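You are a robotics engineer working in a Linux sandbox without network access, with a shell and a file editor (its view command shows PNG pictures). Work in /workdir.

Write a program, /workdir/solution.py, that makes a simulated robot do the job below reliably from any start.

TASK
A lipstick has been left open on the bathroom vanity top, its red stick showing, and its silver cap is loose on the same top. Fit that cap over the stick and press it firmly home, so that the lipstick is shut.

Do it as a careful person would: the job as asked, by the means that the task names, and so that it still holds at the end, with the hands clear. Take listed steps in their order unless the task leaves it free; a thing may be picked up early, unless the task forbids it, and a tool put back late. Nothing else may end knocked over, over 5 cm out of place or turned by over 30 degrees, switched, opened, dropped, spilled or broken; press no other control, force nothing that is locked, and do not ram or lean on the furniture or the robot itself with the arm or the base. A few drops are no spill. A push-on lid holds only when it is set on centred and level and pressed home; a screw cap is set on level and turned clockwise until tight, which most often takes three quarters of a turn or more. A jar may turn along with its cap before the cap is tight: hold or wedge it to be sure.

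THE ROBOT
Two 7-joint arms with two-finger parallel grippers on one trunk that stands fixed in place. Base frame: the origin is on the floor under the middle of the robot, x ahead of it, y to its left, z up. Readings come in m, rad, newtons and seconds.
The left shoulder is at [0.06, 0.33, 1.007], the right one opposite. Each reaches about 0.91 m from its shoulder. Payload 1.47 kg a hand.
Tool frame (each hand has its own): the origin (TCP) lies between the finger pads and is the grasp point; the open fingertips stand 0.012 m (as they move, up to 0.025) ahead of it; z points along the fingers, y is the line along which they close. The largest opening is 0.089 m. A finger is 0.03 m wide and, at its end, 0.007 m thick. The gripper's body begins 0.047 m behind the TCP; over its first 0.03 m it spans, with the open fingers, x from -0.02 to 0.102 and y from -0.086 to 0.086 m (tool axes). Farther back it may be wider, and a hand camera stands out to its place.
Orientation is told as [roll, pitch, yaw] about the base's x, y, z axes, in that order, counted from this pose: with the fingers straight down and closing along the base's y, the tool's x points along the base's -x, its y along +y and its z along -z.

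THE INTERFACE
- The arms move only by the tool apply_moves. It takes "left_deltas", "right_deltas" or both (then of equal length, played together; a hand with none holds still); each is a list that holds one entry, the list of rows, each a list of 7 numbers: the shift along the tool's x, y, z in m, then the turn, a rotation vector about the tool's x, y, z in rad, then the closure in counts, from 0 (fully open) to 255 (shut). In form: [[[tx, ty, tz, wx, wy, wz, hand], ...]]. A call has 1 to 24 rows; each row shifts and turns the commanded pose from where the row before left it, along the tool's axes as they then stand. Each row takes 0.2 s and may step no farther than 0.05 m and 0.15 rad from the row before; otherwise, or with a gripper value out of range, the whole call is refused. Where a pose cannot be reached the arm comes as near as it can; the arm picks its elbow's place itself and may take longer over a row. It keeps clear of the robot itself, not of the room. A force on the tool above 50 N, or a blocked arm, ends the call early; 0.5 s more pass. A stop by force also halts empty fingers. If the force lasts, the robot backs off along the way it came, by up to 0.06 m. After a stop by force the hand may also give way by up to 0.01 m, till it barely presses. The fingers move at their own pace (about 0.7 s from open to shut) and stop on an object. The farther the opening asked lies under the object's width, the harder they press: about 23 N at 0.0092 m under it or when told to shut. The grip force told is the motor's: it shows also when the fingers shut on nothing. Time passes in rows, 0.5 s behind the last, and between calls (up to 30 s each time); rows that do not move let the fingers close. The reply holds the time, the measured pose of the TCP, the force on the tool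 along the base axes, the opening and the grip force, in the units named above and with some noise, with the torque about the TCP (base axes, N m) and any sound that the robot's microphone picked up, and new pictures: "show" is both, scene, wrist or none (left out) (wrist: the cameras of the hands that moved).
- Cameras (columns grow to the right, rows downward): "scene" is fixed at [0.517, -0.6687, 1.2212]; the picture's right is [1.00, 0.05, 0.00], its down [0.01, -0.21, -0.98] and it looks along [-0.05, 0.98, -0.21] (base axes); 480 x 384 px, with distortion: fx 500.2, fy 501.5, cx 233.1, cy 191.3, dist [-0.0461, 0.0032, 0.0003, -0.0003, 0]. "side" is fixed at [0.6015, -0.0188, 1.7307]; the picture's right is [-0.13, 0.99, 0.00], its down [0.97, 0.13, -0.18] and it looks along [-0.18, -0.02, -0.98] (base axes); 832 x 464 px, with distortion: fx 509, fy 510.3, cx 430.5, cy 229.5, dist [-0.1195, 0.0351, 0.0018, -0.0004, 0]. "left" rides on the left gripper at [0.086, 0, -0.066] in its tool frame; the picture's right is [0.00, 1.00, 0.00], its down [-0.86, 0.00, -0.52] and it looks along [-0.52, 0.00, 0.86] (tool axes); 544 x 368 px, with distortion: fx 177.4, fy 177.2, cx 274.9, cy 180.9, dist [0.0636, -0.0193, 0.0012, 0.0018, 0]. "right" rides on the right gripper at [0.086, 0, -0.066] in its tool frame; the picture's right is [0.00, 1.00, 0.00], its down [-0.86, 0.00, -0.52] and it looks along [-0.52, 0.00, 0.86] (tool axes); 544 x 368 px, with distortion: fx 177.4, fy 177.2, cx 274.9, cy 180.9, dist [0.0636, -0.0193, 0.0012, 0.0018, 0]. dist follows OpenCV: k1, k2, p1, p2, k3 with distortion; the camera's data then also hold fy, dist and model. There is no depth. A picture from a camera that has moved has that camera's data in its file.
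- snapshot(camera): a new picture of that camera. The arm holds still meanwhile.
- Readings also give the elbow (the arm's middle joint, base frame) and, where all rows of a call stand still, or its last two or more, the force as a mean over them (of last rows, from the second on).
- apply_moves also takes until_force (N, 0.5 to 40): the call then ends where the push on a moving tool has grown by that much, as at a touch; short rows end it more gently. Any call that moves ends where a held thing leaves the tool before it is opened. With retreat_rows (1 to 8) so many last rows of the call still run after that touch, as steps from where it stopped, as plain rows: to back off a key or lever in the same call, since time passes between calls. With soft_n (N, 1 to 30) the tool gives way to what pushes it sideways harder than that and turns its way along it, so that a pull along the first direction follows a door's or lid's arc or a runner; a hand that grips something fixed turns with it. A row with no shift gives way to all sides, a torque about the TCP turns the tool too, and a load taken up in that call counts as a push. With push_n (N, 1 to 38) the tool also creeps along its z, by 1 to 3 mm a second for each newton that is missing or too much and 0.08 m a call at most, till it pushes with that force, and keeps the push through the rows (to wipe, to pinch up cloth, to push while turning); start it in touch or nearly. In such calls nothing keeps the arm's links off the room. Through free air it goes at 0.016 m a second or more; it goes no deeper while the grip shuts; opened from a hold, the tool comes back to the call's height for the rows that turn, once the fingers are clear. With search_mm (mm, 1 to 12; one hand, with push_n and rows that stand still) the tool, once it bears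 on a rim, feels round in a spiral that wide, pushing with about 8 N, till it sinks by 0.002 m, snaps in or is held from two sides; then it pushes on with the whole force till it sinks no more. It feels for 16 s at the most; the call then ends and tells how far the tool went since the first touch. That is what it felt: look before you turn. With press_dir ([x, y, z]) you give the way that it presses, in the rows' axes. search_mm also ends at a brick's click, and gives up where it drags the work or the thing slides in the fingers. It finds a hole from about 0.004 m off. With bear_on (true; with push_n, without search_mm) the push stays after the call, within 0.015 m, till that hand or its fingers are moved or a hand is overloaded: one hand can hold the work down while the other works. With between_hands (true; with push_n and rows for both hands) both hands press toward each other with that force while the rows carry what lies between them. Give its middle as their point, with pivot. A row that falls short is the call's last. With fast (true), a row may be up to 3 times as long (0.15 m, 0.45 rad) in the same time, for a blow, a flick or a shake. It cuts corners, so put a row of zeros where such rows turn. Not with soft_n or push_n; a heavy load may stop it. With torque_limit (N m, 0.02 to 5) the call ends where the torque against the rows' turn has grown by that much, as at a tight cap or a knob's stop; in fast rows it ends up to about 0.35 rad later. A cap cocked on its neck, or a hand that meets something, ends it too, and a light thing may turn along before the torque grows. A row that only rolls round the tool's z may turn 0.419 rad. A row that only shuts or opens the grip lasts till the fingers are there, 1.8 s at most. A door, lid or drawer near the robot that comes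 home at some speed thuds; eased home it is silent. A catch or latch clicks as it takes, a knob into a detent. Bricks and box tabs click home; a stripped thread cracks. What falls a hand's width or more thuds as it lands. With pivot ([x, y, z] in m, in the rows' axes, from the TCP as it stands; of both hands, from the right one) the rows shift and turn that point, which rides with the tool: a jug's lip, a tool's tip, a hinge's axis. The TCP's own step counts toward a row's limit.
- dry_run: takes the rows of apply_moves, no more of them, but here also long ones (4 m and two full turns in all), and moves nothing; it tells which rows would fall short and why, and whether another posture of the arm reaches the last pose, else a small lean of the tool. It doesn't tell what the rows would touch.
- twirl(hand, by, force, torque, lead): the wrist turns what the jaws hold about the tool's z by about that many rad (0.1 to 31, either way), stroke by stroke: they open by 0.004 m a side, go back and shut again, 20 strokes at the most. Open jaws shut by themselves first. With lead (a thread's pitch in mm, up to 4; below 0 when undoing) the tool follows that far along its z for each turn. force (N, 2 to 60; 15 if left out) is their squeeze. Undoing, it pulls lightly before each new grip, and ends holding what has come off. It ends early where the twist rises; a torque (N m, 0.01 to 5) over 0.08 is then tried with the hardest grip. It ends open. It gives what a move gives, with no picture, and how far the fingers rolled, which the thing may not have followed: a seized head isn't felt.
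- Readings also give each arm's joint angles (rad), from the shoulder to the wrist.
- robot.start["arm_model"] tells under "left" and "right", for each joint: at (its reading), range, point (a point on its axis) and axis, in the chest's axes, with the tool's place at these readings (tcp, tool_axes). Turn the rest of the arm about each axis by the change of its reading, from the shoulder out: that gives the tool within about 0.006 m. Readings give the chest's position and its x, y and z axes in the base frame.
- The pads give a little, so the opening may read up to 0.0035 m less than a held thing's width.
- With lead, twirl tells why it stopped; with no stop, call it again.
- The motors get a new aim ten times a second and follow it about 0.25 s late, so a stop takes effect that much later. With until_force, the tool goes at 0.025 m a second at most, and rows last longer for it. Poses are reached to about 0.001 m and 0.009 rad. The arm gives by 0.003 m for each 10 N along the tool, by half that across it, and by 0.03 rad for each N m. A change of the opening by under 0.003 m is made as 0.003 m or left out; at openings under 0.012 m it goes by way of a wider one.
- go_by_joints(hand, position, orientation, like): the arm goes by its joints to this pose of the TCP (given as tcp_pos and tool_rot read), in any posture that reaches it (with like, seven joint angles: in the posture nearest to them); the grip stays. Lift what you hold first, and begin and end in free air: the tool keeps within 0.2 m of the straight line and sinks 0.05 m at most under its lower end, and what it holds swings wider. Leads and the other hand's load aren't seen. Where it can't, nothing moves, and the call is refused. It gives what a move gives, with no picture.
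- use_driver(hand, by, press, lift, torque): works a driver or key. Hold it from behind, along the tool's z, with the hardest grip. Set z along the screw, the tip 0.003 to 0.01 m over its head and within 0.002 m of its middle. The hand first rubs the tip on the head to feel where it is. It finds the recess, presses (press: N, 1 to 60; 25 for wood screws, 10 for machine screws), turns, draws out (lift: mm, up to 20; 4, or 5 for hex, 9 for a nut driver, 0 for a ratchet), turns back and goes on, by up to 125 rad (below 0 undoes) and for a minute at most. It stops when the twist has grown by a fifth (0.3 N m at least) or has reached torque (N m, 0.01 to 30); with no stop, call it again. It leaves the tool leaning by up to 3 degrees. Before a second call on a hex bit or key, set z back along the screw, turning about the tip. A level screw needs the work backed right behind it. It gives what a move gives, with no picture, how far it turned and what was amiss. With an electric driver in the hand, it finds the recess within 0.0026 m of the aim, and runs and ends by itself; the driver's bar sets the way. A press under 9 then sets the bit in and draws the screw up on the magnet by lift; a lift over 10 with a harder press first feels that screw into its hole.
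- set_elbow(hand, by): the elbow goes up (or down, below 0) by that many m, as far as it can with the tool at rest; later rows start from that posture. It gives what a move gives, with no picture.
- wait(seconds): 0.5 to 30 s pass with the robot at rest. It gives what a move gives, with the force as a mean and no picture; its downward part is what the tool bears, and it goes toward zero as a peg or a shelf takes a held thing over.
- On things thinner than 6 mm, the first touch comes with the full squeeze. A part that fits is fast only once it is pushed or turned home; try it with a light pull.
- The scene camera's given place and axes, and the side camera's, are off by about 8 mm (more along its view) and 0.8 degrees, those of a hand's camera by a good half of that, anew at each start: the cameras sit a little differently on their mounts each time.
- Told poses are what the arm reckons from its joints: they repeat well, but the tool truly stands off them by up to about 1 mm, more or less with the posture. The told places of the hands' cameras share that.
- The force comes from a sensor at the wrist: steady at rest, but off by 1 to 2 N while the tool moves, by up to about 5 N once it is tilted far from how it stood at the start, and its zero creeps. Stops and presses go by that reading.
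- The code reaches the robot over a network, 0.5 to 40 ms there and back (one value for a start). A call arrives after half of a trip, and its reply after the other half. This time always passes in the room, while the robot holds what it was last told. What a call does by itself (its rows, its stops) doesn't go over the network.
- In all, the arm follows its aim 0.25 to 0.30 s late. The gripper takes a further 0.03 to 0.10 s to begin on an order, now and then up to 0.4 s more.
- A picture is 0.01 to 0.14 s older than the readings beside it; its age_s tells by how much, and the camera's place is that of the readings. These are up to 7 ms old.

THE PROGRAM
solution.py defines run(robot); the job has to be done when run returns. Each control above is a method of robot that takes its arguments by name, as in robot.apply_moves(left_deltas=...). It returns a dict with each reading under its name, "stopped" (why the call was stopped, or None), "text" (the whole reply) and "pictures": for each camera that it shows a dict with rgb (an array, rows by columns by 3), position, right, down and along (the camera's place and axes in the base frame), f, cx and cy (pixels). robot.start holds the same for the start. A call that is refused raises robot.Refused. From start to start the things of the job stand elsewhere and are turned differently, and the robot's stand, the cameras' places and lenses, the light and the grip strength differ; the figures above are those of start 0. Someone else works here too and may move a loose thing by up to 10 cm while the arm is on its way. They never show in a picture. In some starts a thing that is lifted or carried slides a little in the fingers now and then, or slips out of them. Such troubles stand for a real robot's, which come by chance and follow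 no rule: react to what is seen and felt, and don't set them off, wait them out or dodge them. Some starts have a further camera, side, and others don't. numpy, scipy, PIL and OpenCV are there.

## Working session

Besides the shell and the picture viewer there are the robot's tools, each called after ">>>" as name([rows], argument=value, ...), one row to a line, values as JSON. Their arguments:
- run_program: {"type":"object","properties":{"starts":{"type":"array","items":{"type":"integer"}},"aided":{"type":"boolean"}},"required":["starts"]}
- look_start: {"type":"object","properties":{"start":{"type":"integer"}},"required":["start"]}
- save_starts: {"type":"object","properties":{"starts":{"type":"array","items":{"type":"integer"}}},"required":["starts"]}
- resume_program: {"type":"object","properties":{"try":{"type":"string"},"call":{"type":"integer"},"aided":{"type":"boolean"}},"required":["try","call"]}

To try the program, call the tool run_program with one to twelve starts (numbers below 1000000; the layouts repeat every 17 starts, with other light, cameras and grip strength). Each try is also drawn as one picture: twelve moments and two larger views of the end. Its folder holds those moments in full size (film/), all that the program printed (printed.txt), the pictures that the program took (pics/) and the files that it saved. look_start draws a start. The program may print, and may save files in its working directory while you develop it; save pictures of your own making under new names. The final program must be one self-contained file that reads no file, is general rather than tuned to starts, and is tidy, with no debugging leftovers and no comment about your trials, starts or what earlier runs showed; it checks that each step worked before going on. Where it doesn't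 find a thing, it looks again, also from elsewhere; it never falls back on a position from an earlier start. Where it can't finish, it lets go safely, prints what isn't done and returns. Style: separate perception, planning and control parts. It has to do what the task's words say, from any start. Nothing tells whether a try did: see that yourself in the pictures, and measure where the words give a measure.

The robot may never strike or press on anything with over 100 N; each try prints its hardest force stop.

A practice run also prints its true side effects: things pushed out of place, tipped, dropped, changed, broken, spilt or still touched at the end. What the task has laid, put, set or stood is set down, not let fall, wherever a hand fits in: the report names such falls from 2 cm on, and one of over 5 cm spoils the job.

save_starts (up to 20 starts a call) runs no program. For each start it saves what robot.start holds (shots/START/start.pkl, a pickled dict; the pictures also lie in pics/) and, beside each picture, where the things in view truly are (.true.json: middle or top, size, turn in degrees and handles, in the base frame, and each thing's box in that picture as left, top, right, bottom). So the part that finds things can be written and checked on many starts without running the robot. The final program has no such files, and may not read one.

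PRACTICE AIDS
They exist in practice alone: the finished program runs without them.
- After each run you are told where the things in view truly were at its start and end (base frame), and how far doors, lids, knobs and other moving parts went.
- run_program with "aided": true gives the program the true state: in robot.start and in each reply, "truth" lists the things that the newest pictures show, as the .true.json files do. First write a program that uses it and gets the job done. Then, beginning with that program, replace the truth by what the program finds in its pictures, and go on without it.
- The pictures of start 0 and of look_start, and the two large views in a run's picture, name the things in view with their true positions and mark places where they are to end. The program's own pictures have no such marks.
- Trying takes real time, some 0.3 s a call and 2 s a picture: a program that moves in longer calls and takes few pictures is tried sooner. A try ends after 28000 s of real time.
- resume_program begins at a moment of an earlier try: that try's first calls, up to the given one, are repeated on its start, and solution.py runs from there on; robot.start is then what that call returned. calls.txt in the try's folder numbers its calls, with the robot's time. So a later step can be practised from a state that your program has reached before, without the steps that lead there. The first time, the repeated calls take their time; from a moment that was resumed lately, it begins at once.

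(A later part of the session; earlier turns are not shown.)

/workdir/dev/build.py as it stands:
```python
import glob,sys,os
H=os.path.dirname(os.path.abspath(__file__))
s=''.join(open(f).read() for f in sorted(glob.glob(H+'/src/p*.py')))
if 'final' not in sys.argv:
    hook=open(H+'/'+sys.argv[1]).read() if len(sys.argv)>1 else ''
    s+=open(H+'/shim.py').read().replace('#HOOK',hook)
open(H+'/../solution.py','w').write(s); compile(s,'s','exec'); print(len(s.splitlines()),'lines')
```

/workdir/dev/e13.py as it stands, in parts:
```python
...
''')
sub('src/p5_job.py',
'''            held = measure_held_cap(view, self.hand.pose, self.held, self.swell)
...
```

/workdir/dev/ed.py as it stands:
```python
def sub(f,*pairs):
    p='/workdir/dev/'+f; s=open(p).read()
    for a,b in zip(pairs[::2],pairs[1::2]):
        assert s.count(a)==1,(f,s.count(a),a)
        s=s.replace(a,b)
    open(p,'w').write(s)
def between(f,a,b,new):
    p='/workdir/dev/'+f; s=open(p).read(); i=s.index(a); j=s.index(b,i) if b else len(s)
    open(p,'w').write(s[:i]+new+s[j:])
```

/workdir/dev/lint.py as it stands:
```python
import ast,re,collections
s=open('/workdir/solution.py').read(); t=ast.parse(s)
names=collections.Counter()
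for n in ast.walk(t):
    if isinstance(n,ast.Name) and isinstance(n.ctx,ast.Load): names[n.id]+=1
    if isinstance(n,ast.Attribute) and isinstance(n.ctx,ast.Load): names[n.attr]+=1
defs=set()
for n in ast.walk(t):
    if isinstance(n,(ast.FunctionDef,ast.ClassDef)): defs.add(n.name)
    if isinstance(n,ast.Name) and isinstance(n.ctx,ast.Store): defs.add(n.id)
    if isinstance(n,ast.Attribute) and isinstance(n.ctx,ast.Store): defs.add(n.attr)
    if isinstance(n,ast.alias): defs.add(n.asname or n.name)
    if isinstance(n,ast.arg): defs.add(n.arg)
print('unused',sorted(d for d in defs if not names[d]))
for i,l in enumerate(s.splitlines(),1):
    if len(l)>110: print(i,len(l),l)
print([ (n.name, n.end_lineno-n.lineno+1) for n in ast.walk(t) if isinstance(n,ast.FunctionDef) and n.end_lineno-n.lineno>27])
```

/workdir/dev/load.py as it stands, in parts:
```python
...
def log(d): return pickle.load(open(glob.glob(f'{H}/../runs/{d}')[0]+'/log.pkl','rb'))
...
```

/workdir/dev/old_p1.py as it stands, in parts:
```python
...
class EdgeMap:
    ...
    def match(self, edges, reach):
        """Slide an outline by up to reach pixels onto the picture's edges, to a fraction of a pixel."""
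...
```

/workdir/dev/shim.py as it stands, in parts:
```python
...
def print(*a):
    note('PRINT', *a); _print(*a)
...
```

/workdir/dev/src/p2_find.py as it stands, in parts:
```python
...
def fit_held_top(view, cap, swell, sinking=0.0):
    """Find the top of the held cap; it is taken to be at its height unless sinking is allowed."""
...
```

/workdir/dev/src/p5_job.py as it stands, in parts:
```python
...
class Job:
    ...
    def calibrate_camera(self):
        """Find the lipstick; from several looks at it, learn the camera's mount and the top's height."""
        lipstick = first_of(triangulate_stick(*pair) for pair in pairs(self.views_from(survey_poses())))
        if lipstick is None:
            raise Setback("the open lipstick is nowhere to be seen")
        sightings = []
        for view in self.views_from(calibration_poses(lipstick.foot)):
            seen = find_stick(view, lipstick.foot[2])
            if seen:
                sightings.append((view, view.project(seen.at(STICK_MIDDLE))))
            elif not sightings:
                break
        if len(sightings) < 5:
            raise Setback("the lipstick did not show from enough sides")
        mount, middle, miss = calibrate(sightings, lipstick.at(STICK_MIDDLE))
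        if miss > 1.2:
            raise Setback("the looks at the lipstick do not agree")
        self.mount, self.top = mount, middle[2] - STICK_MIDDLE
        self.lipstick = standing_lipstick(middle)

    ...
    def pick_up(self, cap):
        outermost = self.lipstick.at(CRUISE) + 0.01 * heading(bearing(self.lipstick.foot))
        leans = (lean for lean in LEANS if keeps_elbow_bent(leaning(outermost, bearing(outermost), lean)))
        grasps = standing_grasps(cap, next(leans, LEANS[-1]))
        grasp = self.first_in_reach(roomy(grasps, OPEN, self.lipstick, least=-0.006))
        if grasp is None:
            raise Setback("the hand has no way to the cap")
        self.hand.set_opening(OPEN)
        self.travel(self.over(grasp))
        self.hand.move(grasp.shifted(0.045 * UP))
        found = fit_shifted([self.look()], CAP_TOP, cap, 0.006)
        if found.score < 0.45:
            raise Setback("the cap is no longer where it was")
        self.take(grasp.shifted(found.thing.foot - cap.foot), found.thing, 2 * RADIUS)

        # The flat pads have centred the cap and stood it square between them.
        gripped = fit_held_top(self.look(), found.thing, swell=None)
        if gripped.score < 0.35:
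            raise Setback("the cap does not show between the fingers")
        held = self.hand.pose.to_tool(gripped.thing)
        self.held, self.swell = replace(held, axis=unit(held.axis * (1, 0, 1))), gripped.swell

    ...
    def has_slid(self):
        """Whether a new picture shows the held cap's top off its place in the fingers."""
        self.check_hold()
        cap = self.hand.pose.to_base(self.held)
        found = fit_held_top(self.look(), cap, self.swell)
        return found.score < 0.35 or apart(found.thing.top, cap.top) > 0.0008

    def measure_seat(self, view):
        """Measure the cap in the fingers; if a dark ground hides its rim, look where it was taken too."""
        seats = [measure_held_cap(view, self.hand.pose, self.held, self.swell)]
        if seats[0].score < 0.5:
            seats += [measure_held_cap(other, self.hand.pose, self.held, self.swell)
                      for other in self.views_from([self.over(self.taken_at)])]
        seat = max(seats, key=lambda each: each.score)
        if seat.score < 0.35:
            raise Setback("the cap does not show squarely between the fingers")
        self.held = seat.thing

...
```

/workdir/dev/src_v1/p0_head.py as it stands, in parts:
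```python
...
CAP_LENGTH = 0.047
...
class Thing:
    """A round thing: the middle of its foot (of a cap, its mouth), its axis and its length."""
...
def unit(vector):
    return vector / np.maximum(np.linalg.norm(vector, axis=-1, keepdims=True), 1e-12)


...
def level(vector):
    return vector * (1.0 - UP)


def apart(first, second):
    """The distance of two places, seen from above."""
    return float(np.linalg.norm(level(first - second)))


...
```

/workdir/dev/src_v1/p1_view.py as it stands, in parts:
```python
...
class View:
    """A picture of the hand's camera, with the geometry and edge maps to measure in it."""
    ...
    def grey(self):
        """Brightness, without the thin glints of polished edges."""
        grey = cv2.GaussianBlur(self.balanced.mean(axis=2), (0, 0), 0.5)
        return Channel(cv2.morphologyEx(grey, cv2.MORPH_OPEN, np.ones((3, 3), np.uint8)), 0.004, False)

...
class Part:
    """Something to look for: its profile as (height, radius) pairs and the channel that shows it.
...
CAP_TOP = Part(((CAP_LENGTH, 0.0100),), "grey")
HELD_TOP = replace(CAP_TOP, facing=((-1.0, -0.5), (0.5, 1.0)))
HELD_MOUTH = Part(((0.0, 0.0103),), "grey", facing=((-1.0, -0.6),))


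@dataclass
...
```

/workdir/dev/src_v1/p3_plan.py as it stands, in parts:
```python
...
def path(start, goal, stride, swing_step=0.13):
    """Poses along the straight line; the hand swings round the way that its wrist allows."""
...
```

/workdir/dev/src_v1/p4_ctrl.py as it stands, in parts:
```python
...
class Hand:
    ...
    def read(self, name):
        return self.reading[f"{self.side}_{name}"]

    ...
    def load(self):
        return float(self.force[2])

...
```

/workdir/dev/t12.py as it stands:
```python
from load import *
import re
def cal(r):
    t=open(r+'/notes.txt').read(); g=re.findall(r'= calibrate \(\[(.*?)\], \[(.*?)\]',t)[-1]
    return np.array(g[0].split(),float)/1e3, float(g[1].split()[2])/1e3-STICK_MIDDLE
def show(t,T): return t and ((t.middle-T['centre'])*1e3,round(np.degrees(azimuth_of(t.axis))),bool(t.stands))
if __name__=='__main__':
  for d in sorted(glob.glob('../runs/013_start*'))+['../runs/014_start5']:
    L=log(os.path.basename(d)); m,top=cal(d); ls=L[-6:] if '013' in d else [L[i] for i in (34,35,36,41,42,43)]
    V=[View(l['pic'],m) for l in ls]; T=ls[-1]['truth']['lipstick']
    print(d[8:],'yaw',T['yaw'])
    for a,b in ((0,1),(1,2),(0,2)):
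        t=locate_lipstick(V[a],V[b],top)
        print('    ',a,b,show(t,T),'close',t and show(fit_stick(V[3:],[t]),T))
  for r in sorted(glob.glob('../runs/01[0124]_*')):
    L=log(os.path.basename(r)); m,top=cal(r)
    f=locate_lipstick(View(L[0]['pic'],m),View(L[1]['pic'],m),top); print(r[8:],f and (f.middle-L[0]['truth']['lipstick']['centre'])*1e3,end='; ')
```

>>> run_program(starts=[85011,28,45,62,79], aided=true)

```text
start 85011: the program ran to its end; ended at 165 s after 114 calls; force stops 0; side effects: none; picture: runs/027_start85011/film.png
truly, at the start (base frame, m): lipstick middle [0.533, 0.053, 0.893], turned 17.0 degrees; lipstick cap middle [0.58, 0.01, 0.883], turned -90.0 degrees; left tip-out tray middle [0.473, -0.173, 0.717], turned to -0.0 degrees (shut 0.0, open 40.0)
truly, at the end (base frame, m): lipstick middle [0.532, 0.051, 0.893], turned 17.0 degrees; lipstick cap middle [0.532, 0.051, 0.91], turned -144.0 degrees; left tip-out tray middle [0.473, -0.173, 0.717], turned to -0.0 degrees (shut 0.0, open 40.0)
truly, parts that move: left tip-out tray turns from 0 (shut) to 40 (open) degrees: -0 at the start, -0 to -0 on the way, -0 at the end; hand soap bottle pump slides from 0 (shut) to 8 (open) mm: -0 at the start, -0 to -0 on the way, -0 at the end; left vanity drawer slides from 0 (shut) to 328 (open) mm: 0 at the start, 0 to 0 on the way, 0 at the end; basin stopper slides from 0 (shut) to 15 (open) mm: 0 at the start, 0 to 0 on the way, 0 at the end
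Done: the cap is on the lipstick and pressed home.
pics 23 t 164.7 real 238

start 28: the program ran to its end; ended at 173 s after 120 calls; force stops 0; side effects: none; picture: runs/027_start28/film.png
truly, at the start (base frame, m): lipstick middle [0.533, 0.053, 0.893], turned 17.0 degrees; lipstick cap middle [0.58, 0.01, 0.883], turned -90.0 degrees
truly, at the end (base frame, m): lipstick middle [0.533, 0.054, 0.893], turned 19.0 degrees; lipstick cap middle [0.533, 0.054, 0.91], turned -142.0 degrees; left tip-out tray middle [0.473, -0.173, 0.717], turned to -0.0 degrees (shut 0.0, open 40.0)
truly, parts that move: left tip-out tray turns from 0 (shut) to 40 (open) degrees: -0 at the start, -0 to -0 on the way, -0 at the end; left vanity drawer slides from 0 (shut) to 328 (open) mm: 0 at the start, 0 to 0 on the way, 0 at the end; basin stopper slides from 0 (shut) to 15 (open) mm: 0 at the start, 0 to 0 on the way, 0 at the end
Done: the cap is on the lipstick and pressed home.
pics 27 t 172.7 real 275

start 45: the program ran to its end; ended at 161 s after 111 calls; force stops 0; side effects: none; picture: runs/027_start45/film.png
truly, at the start (base frame, m): lipstick middle [0.533, 0.053, 0.893], turned 17.0 degrees; vanity light switch middle [0.706, 0.333, 1.196], turned to -0.0 degrees (shut 0.0, open 44.0); lipstick cap middle [0.58, 0.01, 0.883], turned -90.0 degrees
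truly, at the end (base frame, m): lipstick middle [0.532, 0.053, 0.893], turned 19.0 degrees; lipstick cap middle [0.532, 0.053, 0.91], turned -143.0 degrees; left tip-out tray middle [0.473, -0.173, 0.717], turned to -0.0 degrees (shut 0.0, open 40.0); vanity light switch middle [0.706, 0.333, 1.196], turned to -0.0 degrees (shut 0.0, open 44.0)
truly, parts that move: vanity light switch turns from 0 (shut) to 44 (open) degrees: -0 at the start, -0 to -0 on the way, -0 at the end; left tip-out tray turns from 0 (shut) to 40 (open) degrees: -0 at the start, -0 to -0 on the way, -0 at the end; left vanity drawer slides from 0 (shut) to 328 (open) mm: 0 at the start, 0 to 0 on the way, 0 at the end; basin stopper slides from 0 (shut) to 15 (open) mm: 0 at the start, 0 to 0 on the way, 0 at the end
Done: the cap is on the lipstick and pressed home.
pics 22 t 160.9 real 238

start 62: the program ran to its end; ended at 161 s after 111 calls; force stops 0; side effects: none; picture: runs/027_start62/film.png
truly, at the start (base frame, m): lipstick middle [0.533, 0.053, 0.893], turned 17.0 degrees; lipstick cap middle [0.58, 0.01, 0.883], turned -90.0 degrees; left tip-out tray middle [0.473, -0.173, 0.717], turned to -0.0 degrees (shut 0.0, open 40.0)
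truly, at the end (base frame, m): lipstick middle [0.532, 0.053, 0.893], turned 18.0 degrees; lipstick cap middle [0.532, 0.053, 0.91], turned -143.0 degrees; left tip-out tray middle [0.473, -0.173, 0.717], turned to -0.0 degrees (shut 0.0, open 40.0)
truly, parts that move: left tip-out tray turns from 0 (shut) to 40 (open) degrees: -0 at the start, -0 to -0 on the way, -0 at the end; hand soap bottle pump slides from 0 (shut) to 8 (open) mm: -0 at the start, -0 to -0 on the way, -0 at the end; left vanity drawer slides from 0 (shut) to 328 (open) mm: 0 at the start, 0 to 0 on the way, 0 at the end; basin stopper slides from 0 (shut) to 15 (open) mm: 0 at the start, 0 to 0 on the way, 0 at the end
Done: the cap is on the lipstick and pressed home.
pics 22 t 161.4 real 233

start 79: the program ran to its end; ended at 189 s after 141 calls; force stops 0; side effects: none; picture: runs/027_start79/film.png
truly, at the start (base frame, m): lipstick middle [0.533, 0.053, 0.893], turned 17.0 degrees; lipstick cap middle [0.58, 0.01, 0.883], turned -90.0 degrees; left tip-out tray middle [0.473, -0.173, 0.717], turned to -0.0 degrees (shut 0.0, open 40.0)
truly, at the end (base frame, m): lipstick middle [0.532, 0.053, 0.893], turned 17.0 degrees; lipstick cap middle [0.532, 0.053, 0.91], turned -146.0 degrees; left tip-out tray middle [0.473, -0.173, 0.717], turned to -0.0 degrees (shut 0.0, open 40.0)
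truly, parts that move: left tip-out tray turns from 0 (shut) to 40 (open) degrees: -0 at the start, -0 to -0 on the way, -0 at the end; hand soap bottle pump slides from 0 (shut) to 8 (open) mm: -0 at the start, -0 to -0 on the way, -0 at the end; left vanity drawer slides from 0 (shut) to 328 (open) mm: 0 at the start, 0 to 0 on the way, 0 at the end; basin stopper slides from 0 (shut) to 15 (open) mm: 0 at the start, 0 to 0 on the way, 0 at the end
Done: the cap is on the lipstick and pressed home.
pics 25 t 189.1 real 279
```

```bash
cd /workdir/dev; for d in /workdir/runs/027_*; do echo $d; grep "measure_held\|PRINT\|pic .*\(line_up\)" $d/notes.txt | sed -E "s/\('ick.*'cap'/cap/" | cut -c1-120; done
```

```text
/workdir/runs/027_start28
  pic 16 put_on/line_up cap, [0.502, 0.028, 0.959], 0)
= measure_held_cap T[-19.97   1.25  35.5 ][ 497.9    -0.   -867.23] s0.32 w-0.21
  pic 17 put_on/line_up/measure_seat cap, [0.581, 0.008, 0.957], 0)
= measure_held_cap T[-20.28   2.01  35.33][ 503.31   -0.   -864.11] s0.46 w-0.21
  pic 18 put_on/line_up cap, [0.514, 0.04, 0.959], 0)
  pic 19 put_on/line_up/has_slid cap, [0.533, 0.053, 0.958], 0)
  pic 20 put_on/line_up cap, [0.502, 0.029, 0.959], 0)
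= measure_held_cap T[-19.8    1.72  35.6 ][ 500.28    0.   -865.86] s0.35 w-0.21
  pic 21 put_on/line_up/measure_seat cap, [0.582, 0.008, 0.958], 0)
= measure_held_cap T[-20.49   1.72  35.2 ][ 505.27   -0.   -862.96] s0.43 w-0.21
  pic 22 put_on/line_up cap, [0.513, 0.038, 0.959], 0)
  pic 23 put_on/line_up/has_slid cap, [0.533, 0.053, 0.958], 1)
PRINT Done: the cap is on the lipstick and pressed home.
/workdir/runs/027_start45
  pic 16 put_on/line_up cap, [0.501, 0.028, 0.959], 0)
= measure_held_cap T[-20.22   0.71  34.33][ 498.33    0.   -866.99] s0.57 w-0.50
  pic 17 put_on/line_up cap, [0.513, 0.037, 0.958], 0)
  pic 18 put_on/line_up/has_slid cap, [0.532, 0.053, 0.959], 0)
PRINT Done: the cap is on the lipstick and pressed home.
/workdir/runs/027_start62
  pic 16 put_on/line_up cap, [0.502, 0.028, 0.959], 0)
= measure_held_cap T[-20.46   0.05  35.42][ 502.98   -0.   -864.3 ] s0.63 w-0.99
  pic 17 put_on/line_up cap, [0.513, 0.037, 0.958], 0)
  pic 18 put_on/line_up/has_slid cap, [0.533, 0.053, 0.959], 0)
PRINT Done: the cap is on the lipstick and pressed home.
/workdir/runs/027_start79
  pic 16 put_on/line_up cap, [0.503, 0.028, 0.959], 0)
= measure_held_cap T[-20.49   0.31  35.05][ 496.3     0.   -868.15] s0.55 w-0.91
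  pic 17 put_on/line_up cap, [0.513, 0.037, 0.959], 0)
  pic 18 put_on/line_up/has_slid cap, [0.533, 0.053, 0.958], 0)
PRINT Done: the cap is on the lipstick and pressed home.
/workdir/runs/027_start85011
  pic 16 put_on/line_up cap, [0.502, 0.029, 0.958], 0)
= measure_held_cap T[-18.48   0.22  35.38][ 484.7     0.   -874.68] s0.21 w-0.08
  pic 17 put_on/line_up/measure_seat cap, [0.58, 0.01, 0.959], 0)
= measure_held_cap T[-19.09  -0.14  35.03][ 492.54    0.   -870.29] s0.48 w-0.08
  pic 18 put_on/line_up cap, [0.514, 0.037, 0.959], 0)
  pic 19 put_on/line_up/has_slid cap, [0.533, 0.053, 0.958], 0)
PRINT Done: the cap is on the lipstick and pressed home.
```

```bash
cd /workdir/dev; grep "fit_held_top\|pic .*\(pick_up\|line_up\)" /workdir/runs/027_start28/notes.txt | sed -E "s/\('ick.*'cap'/cap/" | cut -c1-120; cat > t31.py <<'EOF'
from load import *
from t12 import cal
L=log('027_start28'); m,top=cal('../runs/027_start28')
ims=[]
for i in (15,16,17,19,23):
    l=L[i]; v=View(l['pic'],m)
    a=l['pic']['rgb'][190:285,232:322][...,::-1]; g=np.clip(v.grey.image[190:285,232:322]*300,0,255).astype(np.uint8)
    ims.append(np.vstack([cv2.resize(a,None,fx=3,fy=3,interpolation=cv2.INTER_CUBIC),cv2.cvtColor(cv2.resize(g,None,fx=3,fy=3,interpolation=cv2.INTER_CUBIC),cv2.COLOR_GRAY2BGR)]))
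    print(i,v.grey.floor)
cv2.imwrite('/workdir/view/a.png',np.hstack(ims))
EOF
python t31.py
```

```text
  pic 14 pick_up cap, [0.58, 0.01, 0.883], 0)
  pic 15 pick_up cap, [0.582, 0.009, 0.884], 0)
= fit_held_top T[583.21   9.33 857.76][   0.    0. 1000.] s0.36 w-0.21
  pic 16 put_on/line_up cap, [0.502, 0.028, 0.959], 0)
= fit_held_top T[502.31  27.52 932.96][ -1.17  -6.51 999.98] s0.32 w-0.21
  pic 17 put_on/line_up/measure_seat cap, [0.581, 0.008, 0.957], 0)
= fit_held_top T[582.72   7.78 931.66][  4.17   3.24 999.99] s0.46 w-0.21
  pic 18 put_on/line_up cap, [0.514, 0.04, 0.959], 0)
  pic 19 put_on/line_up/has_slid cap, [0.533, 0.053, 0.958], 0)
= fit_held_top T[533.17  52.24 932.46][   1.41   -1.08 1000.  ] s0.60 w-0.21
  pic 20 put_on/line_up cap, [0.502, 0.029, 0.959], 0)
= fit_held_top T[502.12  27.41 933.06][   1.41   -1.08 1000.  ] s0.35 w-0.21
  pic 21 put_on/line_up/measure_seat cap, [0.582, 0.008, 0.958], 0)
= fit_held_top T[583.36   7.58 931.66][  1.23  10.49 999.94] s0.43 w-0.21
  pic 22 put_on/line_up cap, [0.513, 0.038, 0.959], 0)
  pic 23 put_on/line_up/has_slid cap, [0.533, 0.053, 0.958], 1)
= fit_held_top T[533.81  51.96 932.37][ -4.44  -1.35 999.99] s0.59 w-0.21
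15 0.004
16 0.004
17 0.004
19 0.004
23 0.004
```

View /workdir/view/a.png

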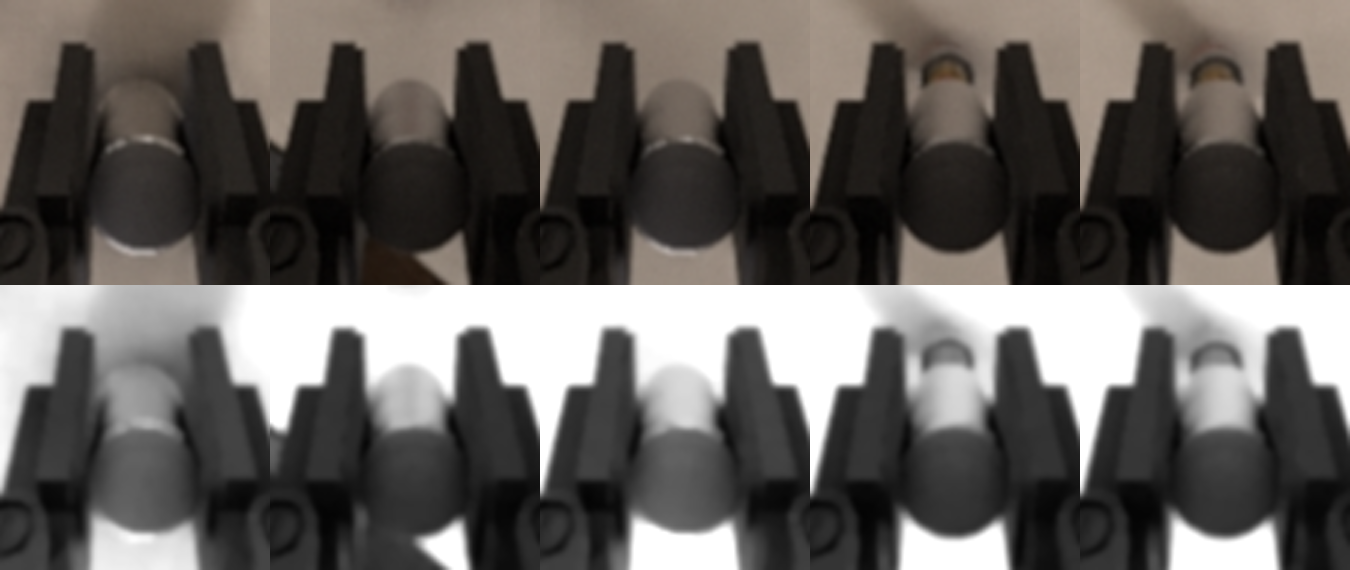

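```bash
cd /workdir/dev; cat > t32.py <<'EOF'
from load import *
from t12 import cal
import load,re
from multiprocessing import Pool
def job(r):
    try: L=log(os.path.basename(r)); m,top=cal(r)
    except Exception as e: return []
    N=open(r+'/notes.txt').read().split('\n'); out=[]
    for i,l in enumerate(N[:-1]):
        if l.startswith('  pic') and N[i+1].startswith('= fit_held_top'):
            k=l.split()[2].split('/')[-1]; n=int(l.split()[1])
            g=re.search(r'T\[(.*?)\]\[(.*?)\] s(\S+) w(\S+)',N[i+1]); 
            cap=Thing(np.array(g[1].split(),float)/1e3,np.array(g[2].split(),float)/1e3,CAP_LENGTH); sw=float(g[4])
            v=View(L[n]['pic'],m); out_dir=unit(level(L[n]['R'][:,0]))
            row=[k,os.path.basename(r),n]
            for lim in (0.5,0.65,0.75):
                load.HELD_TOP=replace(CAP_TOP,facing=((-1,-lim),(lim,1)))
                f=fit_held_top(v,cap,sw)
                nulls=[fit_held_top(v,replace(cap,foot=cap.foot+d*out_dir),sw) for d in (.011,-.011)]
                nulls=[x.score for x in nulls if apart(x.thing.foot,cap.foot)>0.003] or [0]
                row+= [f.score,max(nulls),(f.thing.foot-cap.foot)@L[n]['R'][:,1]*1e3]
            out.append(row)
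    return out
if __name__=='__main__':
    rs=sorted(glob.glob('../runs/01[5689]_*')+glob.glob('../runs/02[267]_*'))
    with Pool(4) as p: R=sum(p.map(job,rs),[])
    A=np.array([r[3:] for r in R]); print(len(A))
    for j,lim in enumerate((0.5,0.65,0.75)):
        print(lim,'true low',np.sort(A[:,3*j])[:12],'med',np.median(A[:,3*j]).round(2)); print('    null pct 50/90/99/100',np.percentile(A[:,3*j+1],[50,90,99,100]),'lateral change rms',A[:,3*j+2].std().round(2))
EOF
timeout 560 python t32.py
```

```text
166
0.5 true low [0.19 0.23 0.3  0.33 0.33 0.35 0.35 0.38 0.41 0.42 0.45 0.46] med 0.63
    null pct 50/90/99/100 [0.37 0.54 0.62 0.64] lateral change rms 0.02
0.65 true low [0.18 0.35 0.36 0.36 0.39 0.4  0.43 0.45 0.45 0.49 0.49 0.51] med 0.65
    null pct 50/90/99/100 [0.41 0.6  0.69 0.72] lateral change rms 0.17
0.75 true low [0.2  0.36 0.4  0.4  0.43 0.49 0.5  0.52 0.52 0.53 0.53 0.55] med 0.67
    null pct 50/90/99/100 [0.47 0.66 0.75 0.79] lateral change rms 0.24
```

```bash
cd /workdir/dev; cat > e14.py <<'EOF'
from ed import *
sub('src/p1_view.py',
'''HELD_MOUTH = Part(((0.0, 0.0103),), "grey", facing=((-1.0, -0.6),))
''','''HELD_MOUTH = Part(((0.0, 0.0103),), "grey", facing=((-1.0, -0.6),))
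LEAST_HELD_SCORE = 0.25   # the held cap's top mirrors the dark hand, and its rim fades into the fingers
''')
sub('src/p5_job.py','gripped.score < 0.35','gripped.score < LEAST_HELD_SCORE','found.score < 0.35','found.score < LEAST_HELD_SCORE','seat.score < 0.35','seat.score < LEAST_HELD_SCORE')
EOF
python e14.py; grep -n "score [<>]" src/*.py | cut -c1-150; python - <<'EOF'
import glob,re,numpy as np
# margins of the other score thresholds, over all logged runs
rows={}
for f in sorted(glob.glob('../runs/01[5-9]*/notes.txt')+glob.glob('../runs/02*/notes.txt')):
    L=open(f).read().split('\n'); k=None
    for l in L:
        if l.startswith('  pic'): k=l.split()[2].split('/')[-1]; n=l.split()[1]
        m=re.match(r'= (fit_shifted|fit_cap) T.*\^?.* s(-?[\d.]+) w',l)
        if m and (k,m[1]) in (('pick_up','fit_shifted'),('find_cap_on_lipstick','fit_shifted')): rows.setdefault((k,m[1]),[]).append((float(m[2]),f.split('/')[2]+':'+n))
        if l.startswith('= end_darkness'): rows.setdefault('dark',[]).append((round(float(l.split()[-1]),2),''))
        m=re.match(r'= calibrate .*, ([\d.e-]+)\)',l)
        if m: rows.setdefault('miss',[]).append((-round(float(m[1]),2),''))
for k,v in rows.items():
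    v.sort(); print(k,len(v),np.percentile([x[0] for x in v],[10,25,50,75]),v[:6] if k!='dark' else [x[0] for x in v if .5<x[0]<.9])
EOF
```

```text
src/p2_find.py:43:    if lying.score > 0.42 and standing.score < 0.7:
src/p2_find.py:45:    return standing if standing.score > least else None
src/p2_find.py:105:    fits = [each for each in fits if each.score > 0.7 and abs(each.swell + 0.4) < 1.2]
src/p2_find.py:205:        cap = mouth.thing if mouth_shows and mouth.score > 0.6 else top.thing
src/p5_job.py:190:        return found.thing if found.score > 0.5 else None
src/p5_job.py:273:        if found.score < 0.45:
src/p5_job.py:279:        if gripped.score < LEAST_HELD_SCORE:
src/p5_job.py:294:        return found.score < LEAST_HELD_SCORE or apart(found.thing.top, cap.top) > 0.0008
src/p5_job.py:299:        if seats[0].score < 0.5:
src/p5_job.py:303:        if seat.score < LEAST_HELD_SCORE:
miss 53 [-0.732 -0.58  -0.42  -0.34 ] [(-0.99, ''), (-0.92, ''), (-0.9, ''), (-0.82, ''), (-0.76, ''), (-0.75, '')]
('pick_up', 'fit_shifted') 67 [0.91 0.95 0.96 0.97] [(0.18, '016_start8:14'), (0.53, '016_start3:55'), (0.58, '016_start3:18'), (0.88, '017_start9:60'), (0.9, '016_start9:14'), (0.9, '017_start9:39')]
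('find_cap_on_lipstick', 'fit_shifted') 112 [0.24 0.53 0.94 0.96] [(0.06, '015_start110:21'), (0.1, '017_start105:28'), (0.14, '017_start105:25'), (0.14, '017_start105:25'), (0.15, '015_start105:21'), (0.16, '015_start105:21')]
dark 106 [0.165 0.36  0.395 0.865] [0.51, 0.51, 0.52, 0.52, 0.53, 0.53, 0.54, 0.56, 0.56, 0.57, 0.57, 0.85, 0.87]
```

```bash
cd /workdir/dev; python - <<'EOF'
import glob,re,numpy as np
np.set_printoptions(precision=2,suppress=True,linewidth=200)
C=[];S=[];K=[]
for f in sorted(glob.glob('../runs/01[0-9]*/notes.txt')+glob.glob('../runs/02*/notes.txt')):
    L=open(f).read().split('\n'); k=None; tr=None; last=None
    for l in L:
        if l.startswith('  pic'):
            k=l.split()[2].split('/')[-1]
            t=re.search(r"'ick', \[(.*?)\]",l)
            if t: tr=np.array(t[1].split(','),float)*1e3
        m=re.match(r'= fit_shifted T.* s(-?[\d.]+) w',l)
        if m and k=='find_cap_on_lipstick': last=float(m[1])
        elif last is not None and not l.startswith('='):
            if not (l.startswith('  pic') or 'find_cap_on' in l or l.startswith('  dry')): S.append((last,f.split('/')[2])); last=None
        m=re.match(r'= calibrate \(\[(.*?)\], \[(.*?)\], ([\d.e-]+)\)',l)
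        if m and tr is not None: p=np.array(m[2].split(),float); C.append((round(float(m[3]),2),f.split('/')[2],(p-[tr[0],tr[1],914]).round(1)))
C.sort(key=lambda c:-c[0]); print(len(C)); [print(c) for c in C[:8]]
print('rms all',np.sqrt(np.mean([c[2]**2 for c in C],axis=0)))
S.sort(); print(len(S),S[:8])
EOF
```

```text
87
(0.99, '016_start6', array([-0.5, -0.7, -1.4]))
(0.92, '017_start6', array([-0.2,  0.2, -1.4]))
(0.91, '013_start27', array([-1.5, -2.2, -2.8]))
(0.9, '022_start5', array([-0.1, -1.3, -1.6]))
(0.83, '012_start15', array([-1.8, -1.2, -1.8]))
(0.82, '016_start1', array([-1.6, -1.3, -3. ]))
(0.8, '011_start6', array([-0.3,  0.3, -1.2]))
(0.79, '014_start1', array([-1.4, -1.1, -0.7]))
rms all [1.03 1.07 1.37]
97 [(-0.03, '014_start4'), (-0.02, '014_start4'), (-0.01, '014_start4'), (0.01, '014_start4'), (0.01, '014_start4'), (0.02, '014_start4'), (0.02, '014_start4'), (0.02, '014_start4')]
```

```bash
cd /workdir/dev; python - <<'EOF'
from ed import *
sub('src/p5_job.py','if miss > 1.2:','if miss > 1.8:')
import glob,re
S=[]
for f in sorted(glob.glob('../runs/01[5-9]*/notes.txt')+glob.glob('../runs/02*/notes.txt')):
    L=open(f).read().split('\n')
    if any('Done:' in l for l in L):
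        i=max(j for j,l in enumerate(L) if l.startswith('= fit_shifted')); S.append(float(re.search(r' s(-?[\d.]+) w',L[i])[1]))
print(len(S),sorted(S)[:8])
EOF
python build.py final; python lint.py; md5sum /workdir/solution.py; sed -n '/def measure_seat/,/def slide_on/p' /workdir/solution.py
```

```text
50 [0.24, 0.42, 0.43, 0.45, 0.47, 0.51, 0.53, 0.53]
1318 lines
unused ['_', '__init__']
[('outline', 43)]
6928839794284c9ee9f59e1d5c164ed5  /workdir/solution.py
    def measure_seat(self, view):
        """Measure the cap in the fingers; if a dark ground hides its rim, look where it was taken too."""
        seats = [measure_held_cap(view, self.hand.pose, self.held, self.swell)]
        if seats[0].score < 0.5:
            seats += [measure_held_cap(other, self.hand.pose, self.held, self.swell)
                      for other in self.views_from([self.over(self.taken_at)])]
        seat = max(seats, key=lambda each: each.score)
        if seat.score < LEAST_HELD_SCORE:
            raise Setback("the cap does not show squarely between the fingers")
        self.held = seat.thing

    def line_up(self):
        """Measure the lipstick and the cap's seat in the fingers, and bring the mouth over the stick."""
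        height = CRUISE - GRIP_HEIGHT
        for _ in range(6):
            before = self.fitting_pose(height, back=0.04)
            if not self.hand.reaches(before, self.fitting_pose(height), self.fitting_pose(SHOULDER)):
                raise Setback("with the cap held like this, the lipstick is out of reach")
            self.travel(before)
            self.maybe_capped = True
            self.check_hold()
            view = self.look()
            self.measure_seat(view)
            if not self.sight_lipstick(view):
                if not any(map(self.sight_lipstick, self.views_from([self.fitting_pose(height, back=0.15)]))):
                    raise Setback("the open lipstick no longer stands there")
                continue
            if not nearly_same(before, self.fitting_pose(height, back=0.04)):
                continue
            self.hand.move(self.fitting_pose(height, back=0.025))
            nearer = fit_stick([view, self.look()], [self.lipstick])
            if nearer is None:
                continue
            self.lipstick = nearer
            self.hand.move(self.fitting_pose(height))
            if not self.has_slid():
                return
        raise Setback("the cap and the lipstick do not stay lined up")

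    def slide_on(self):
```

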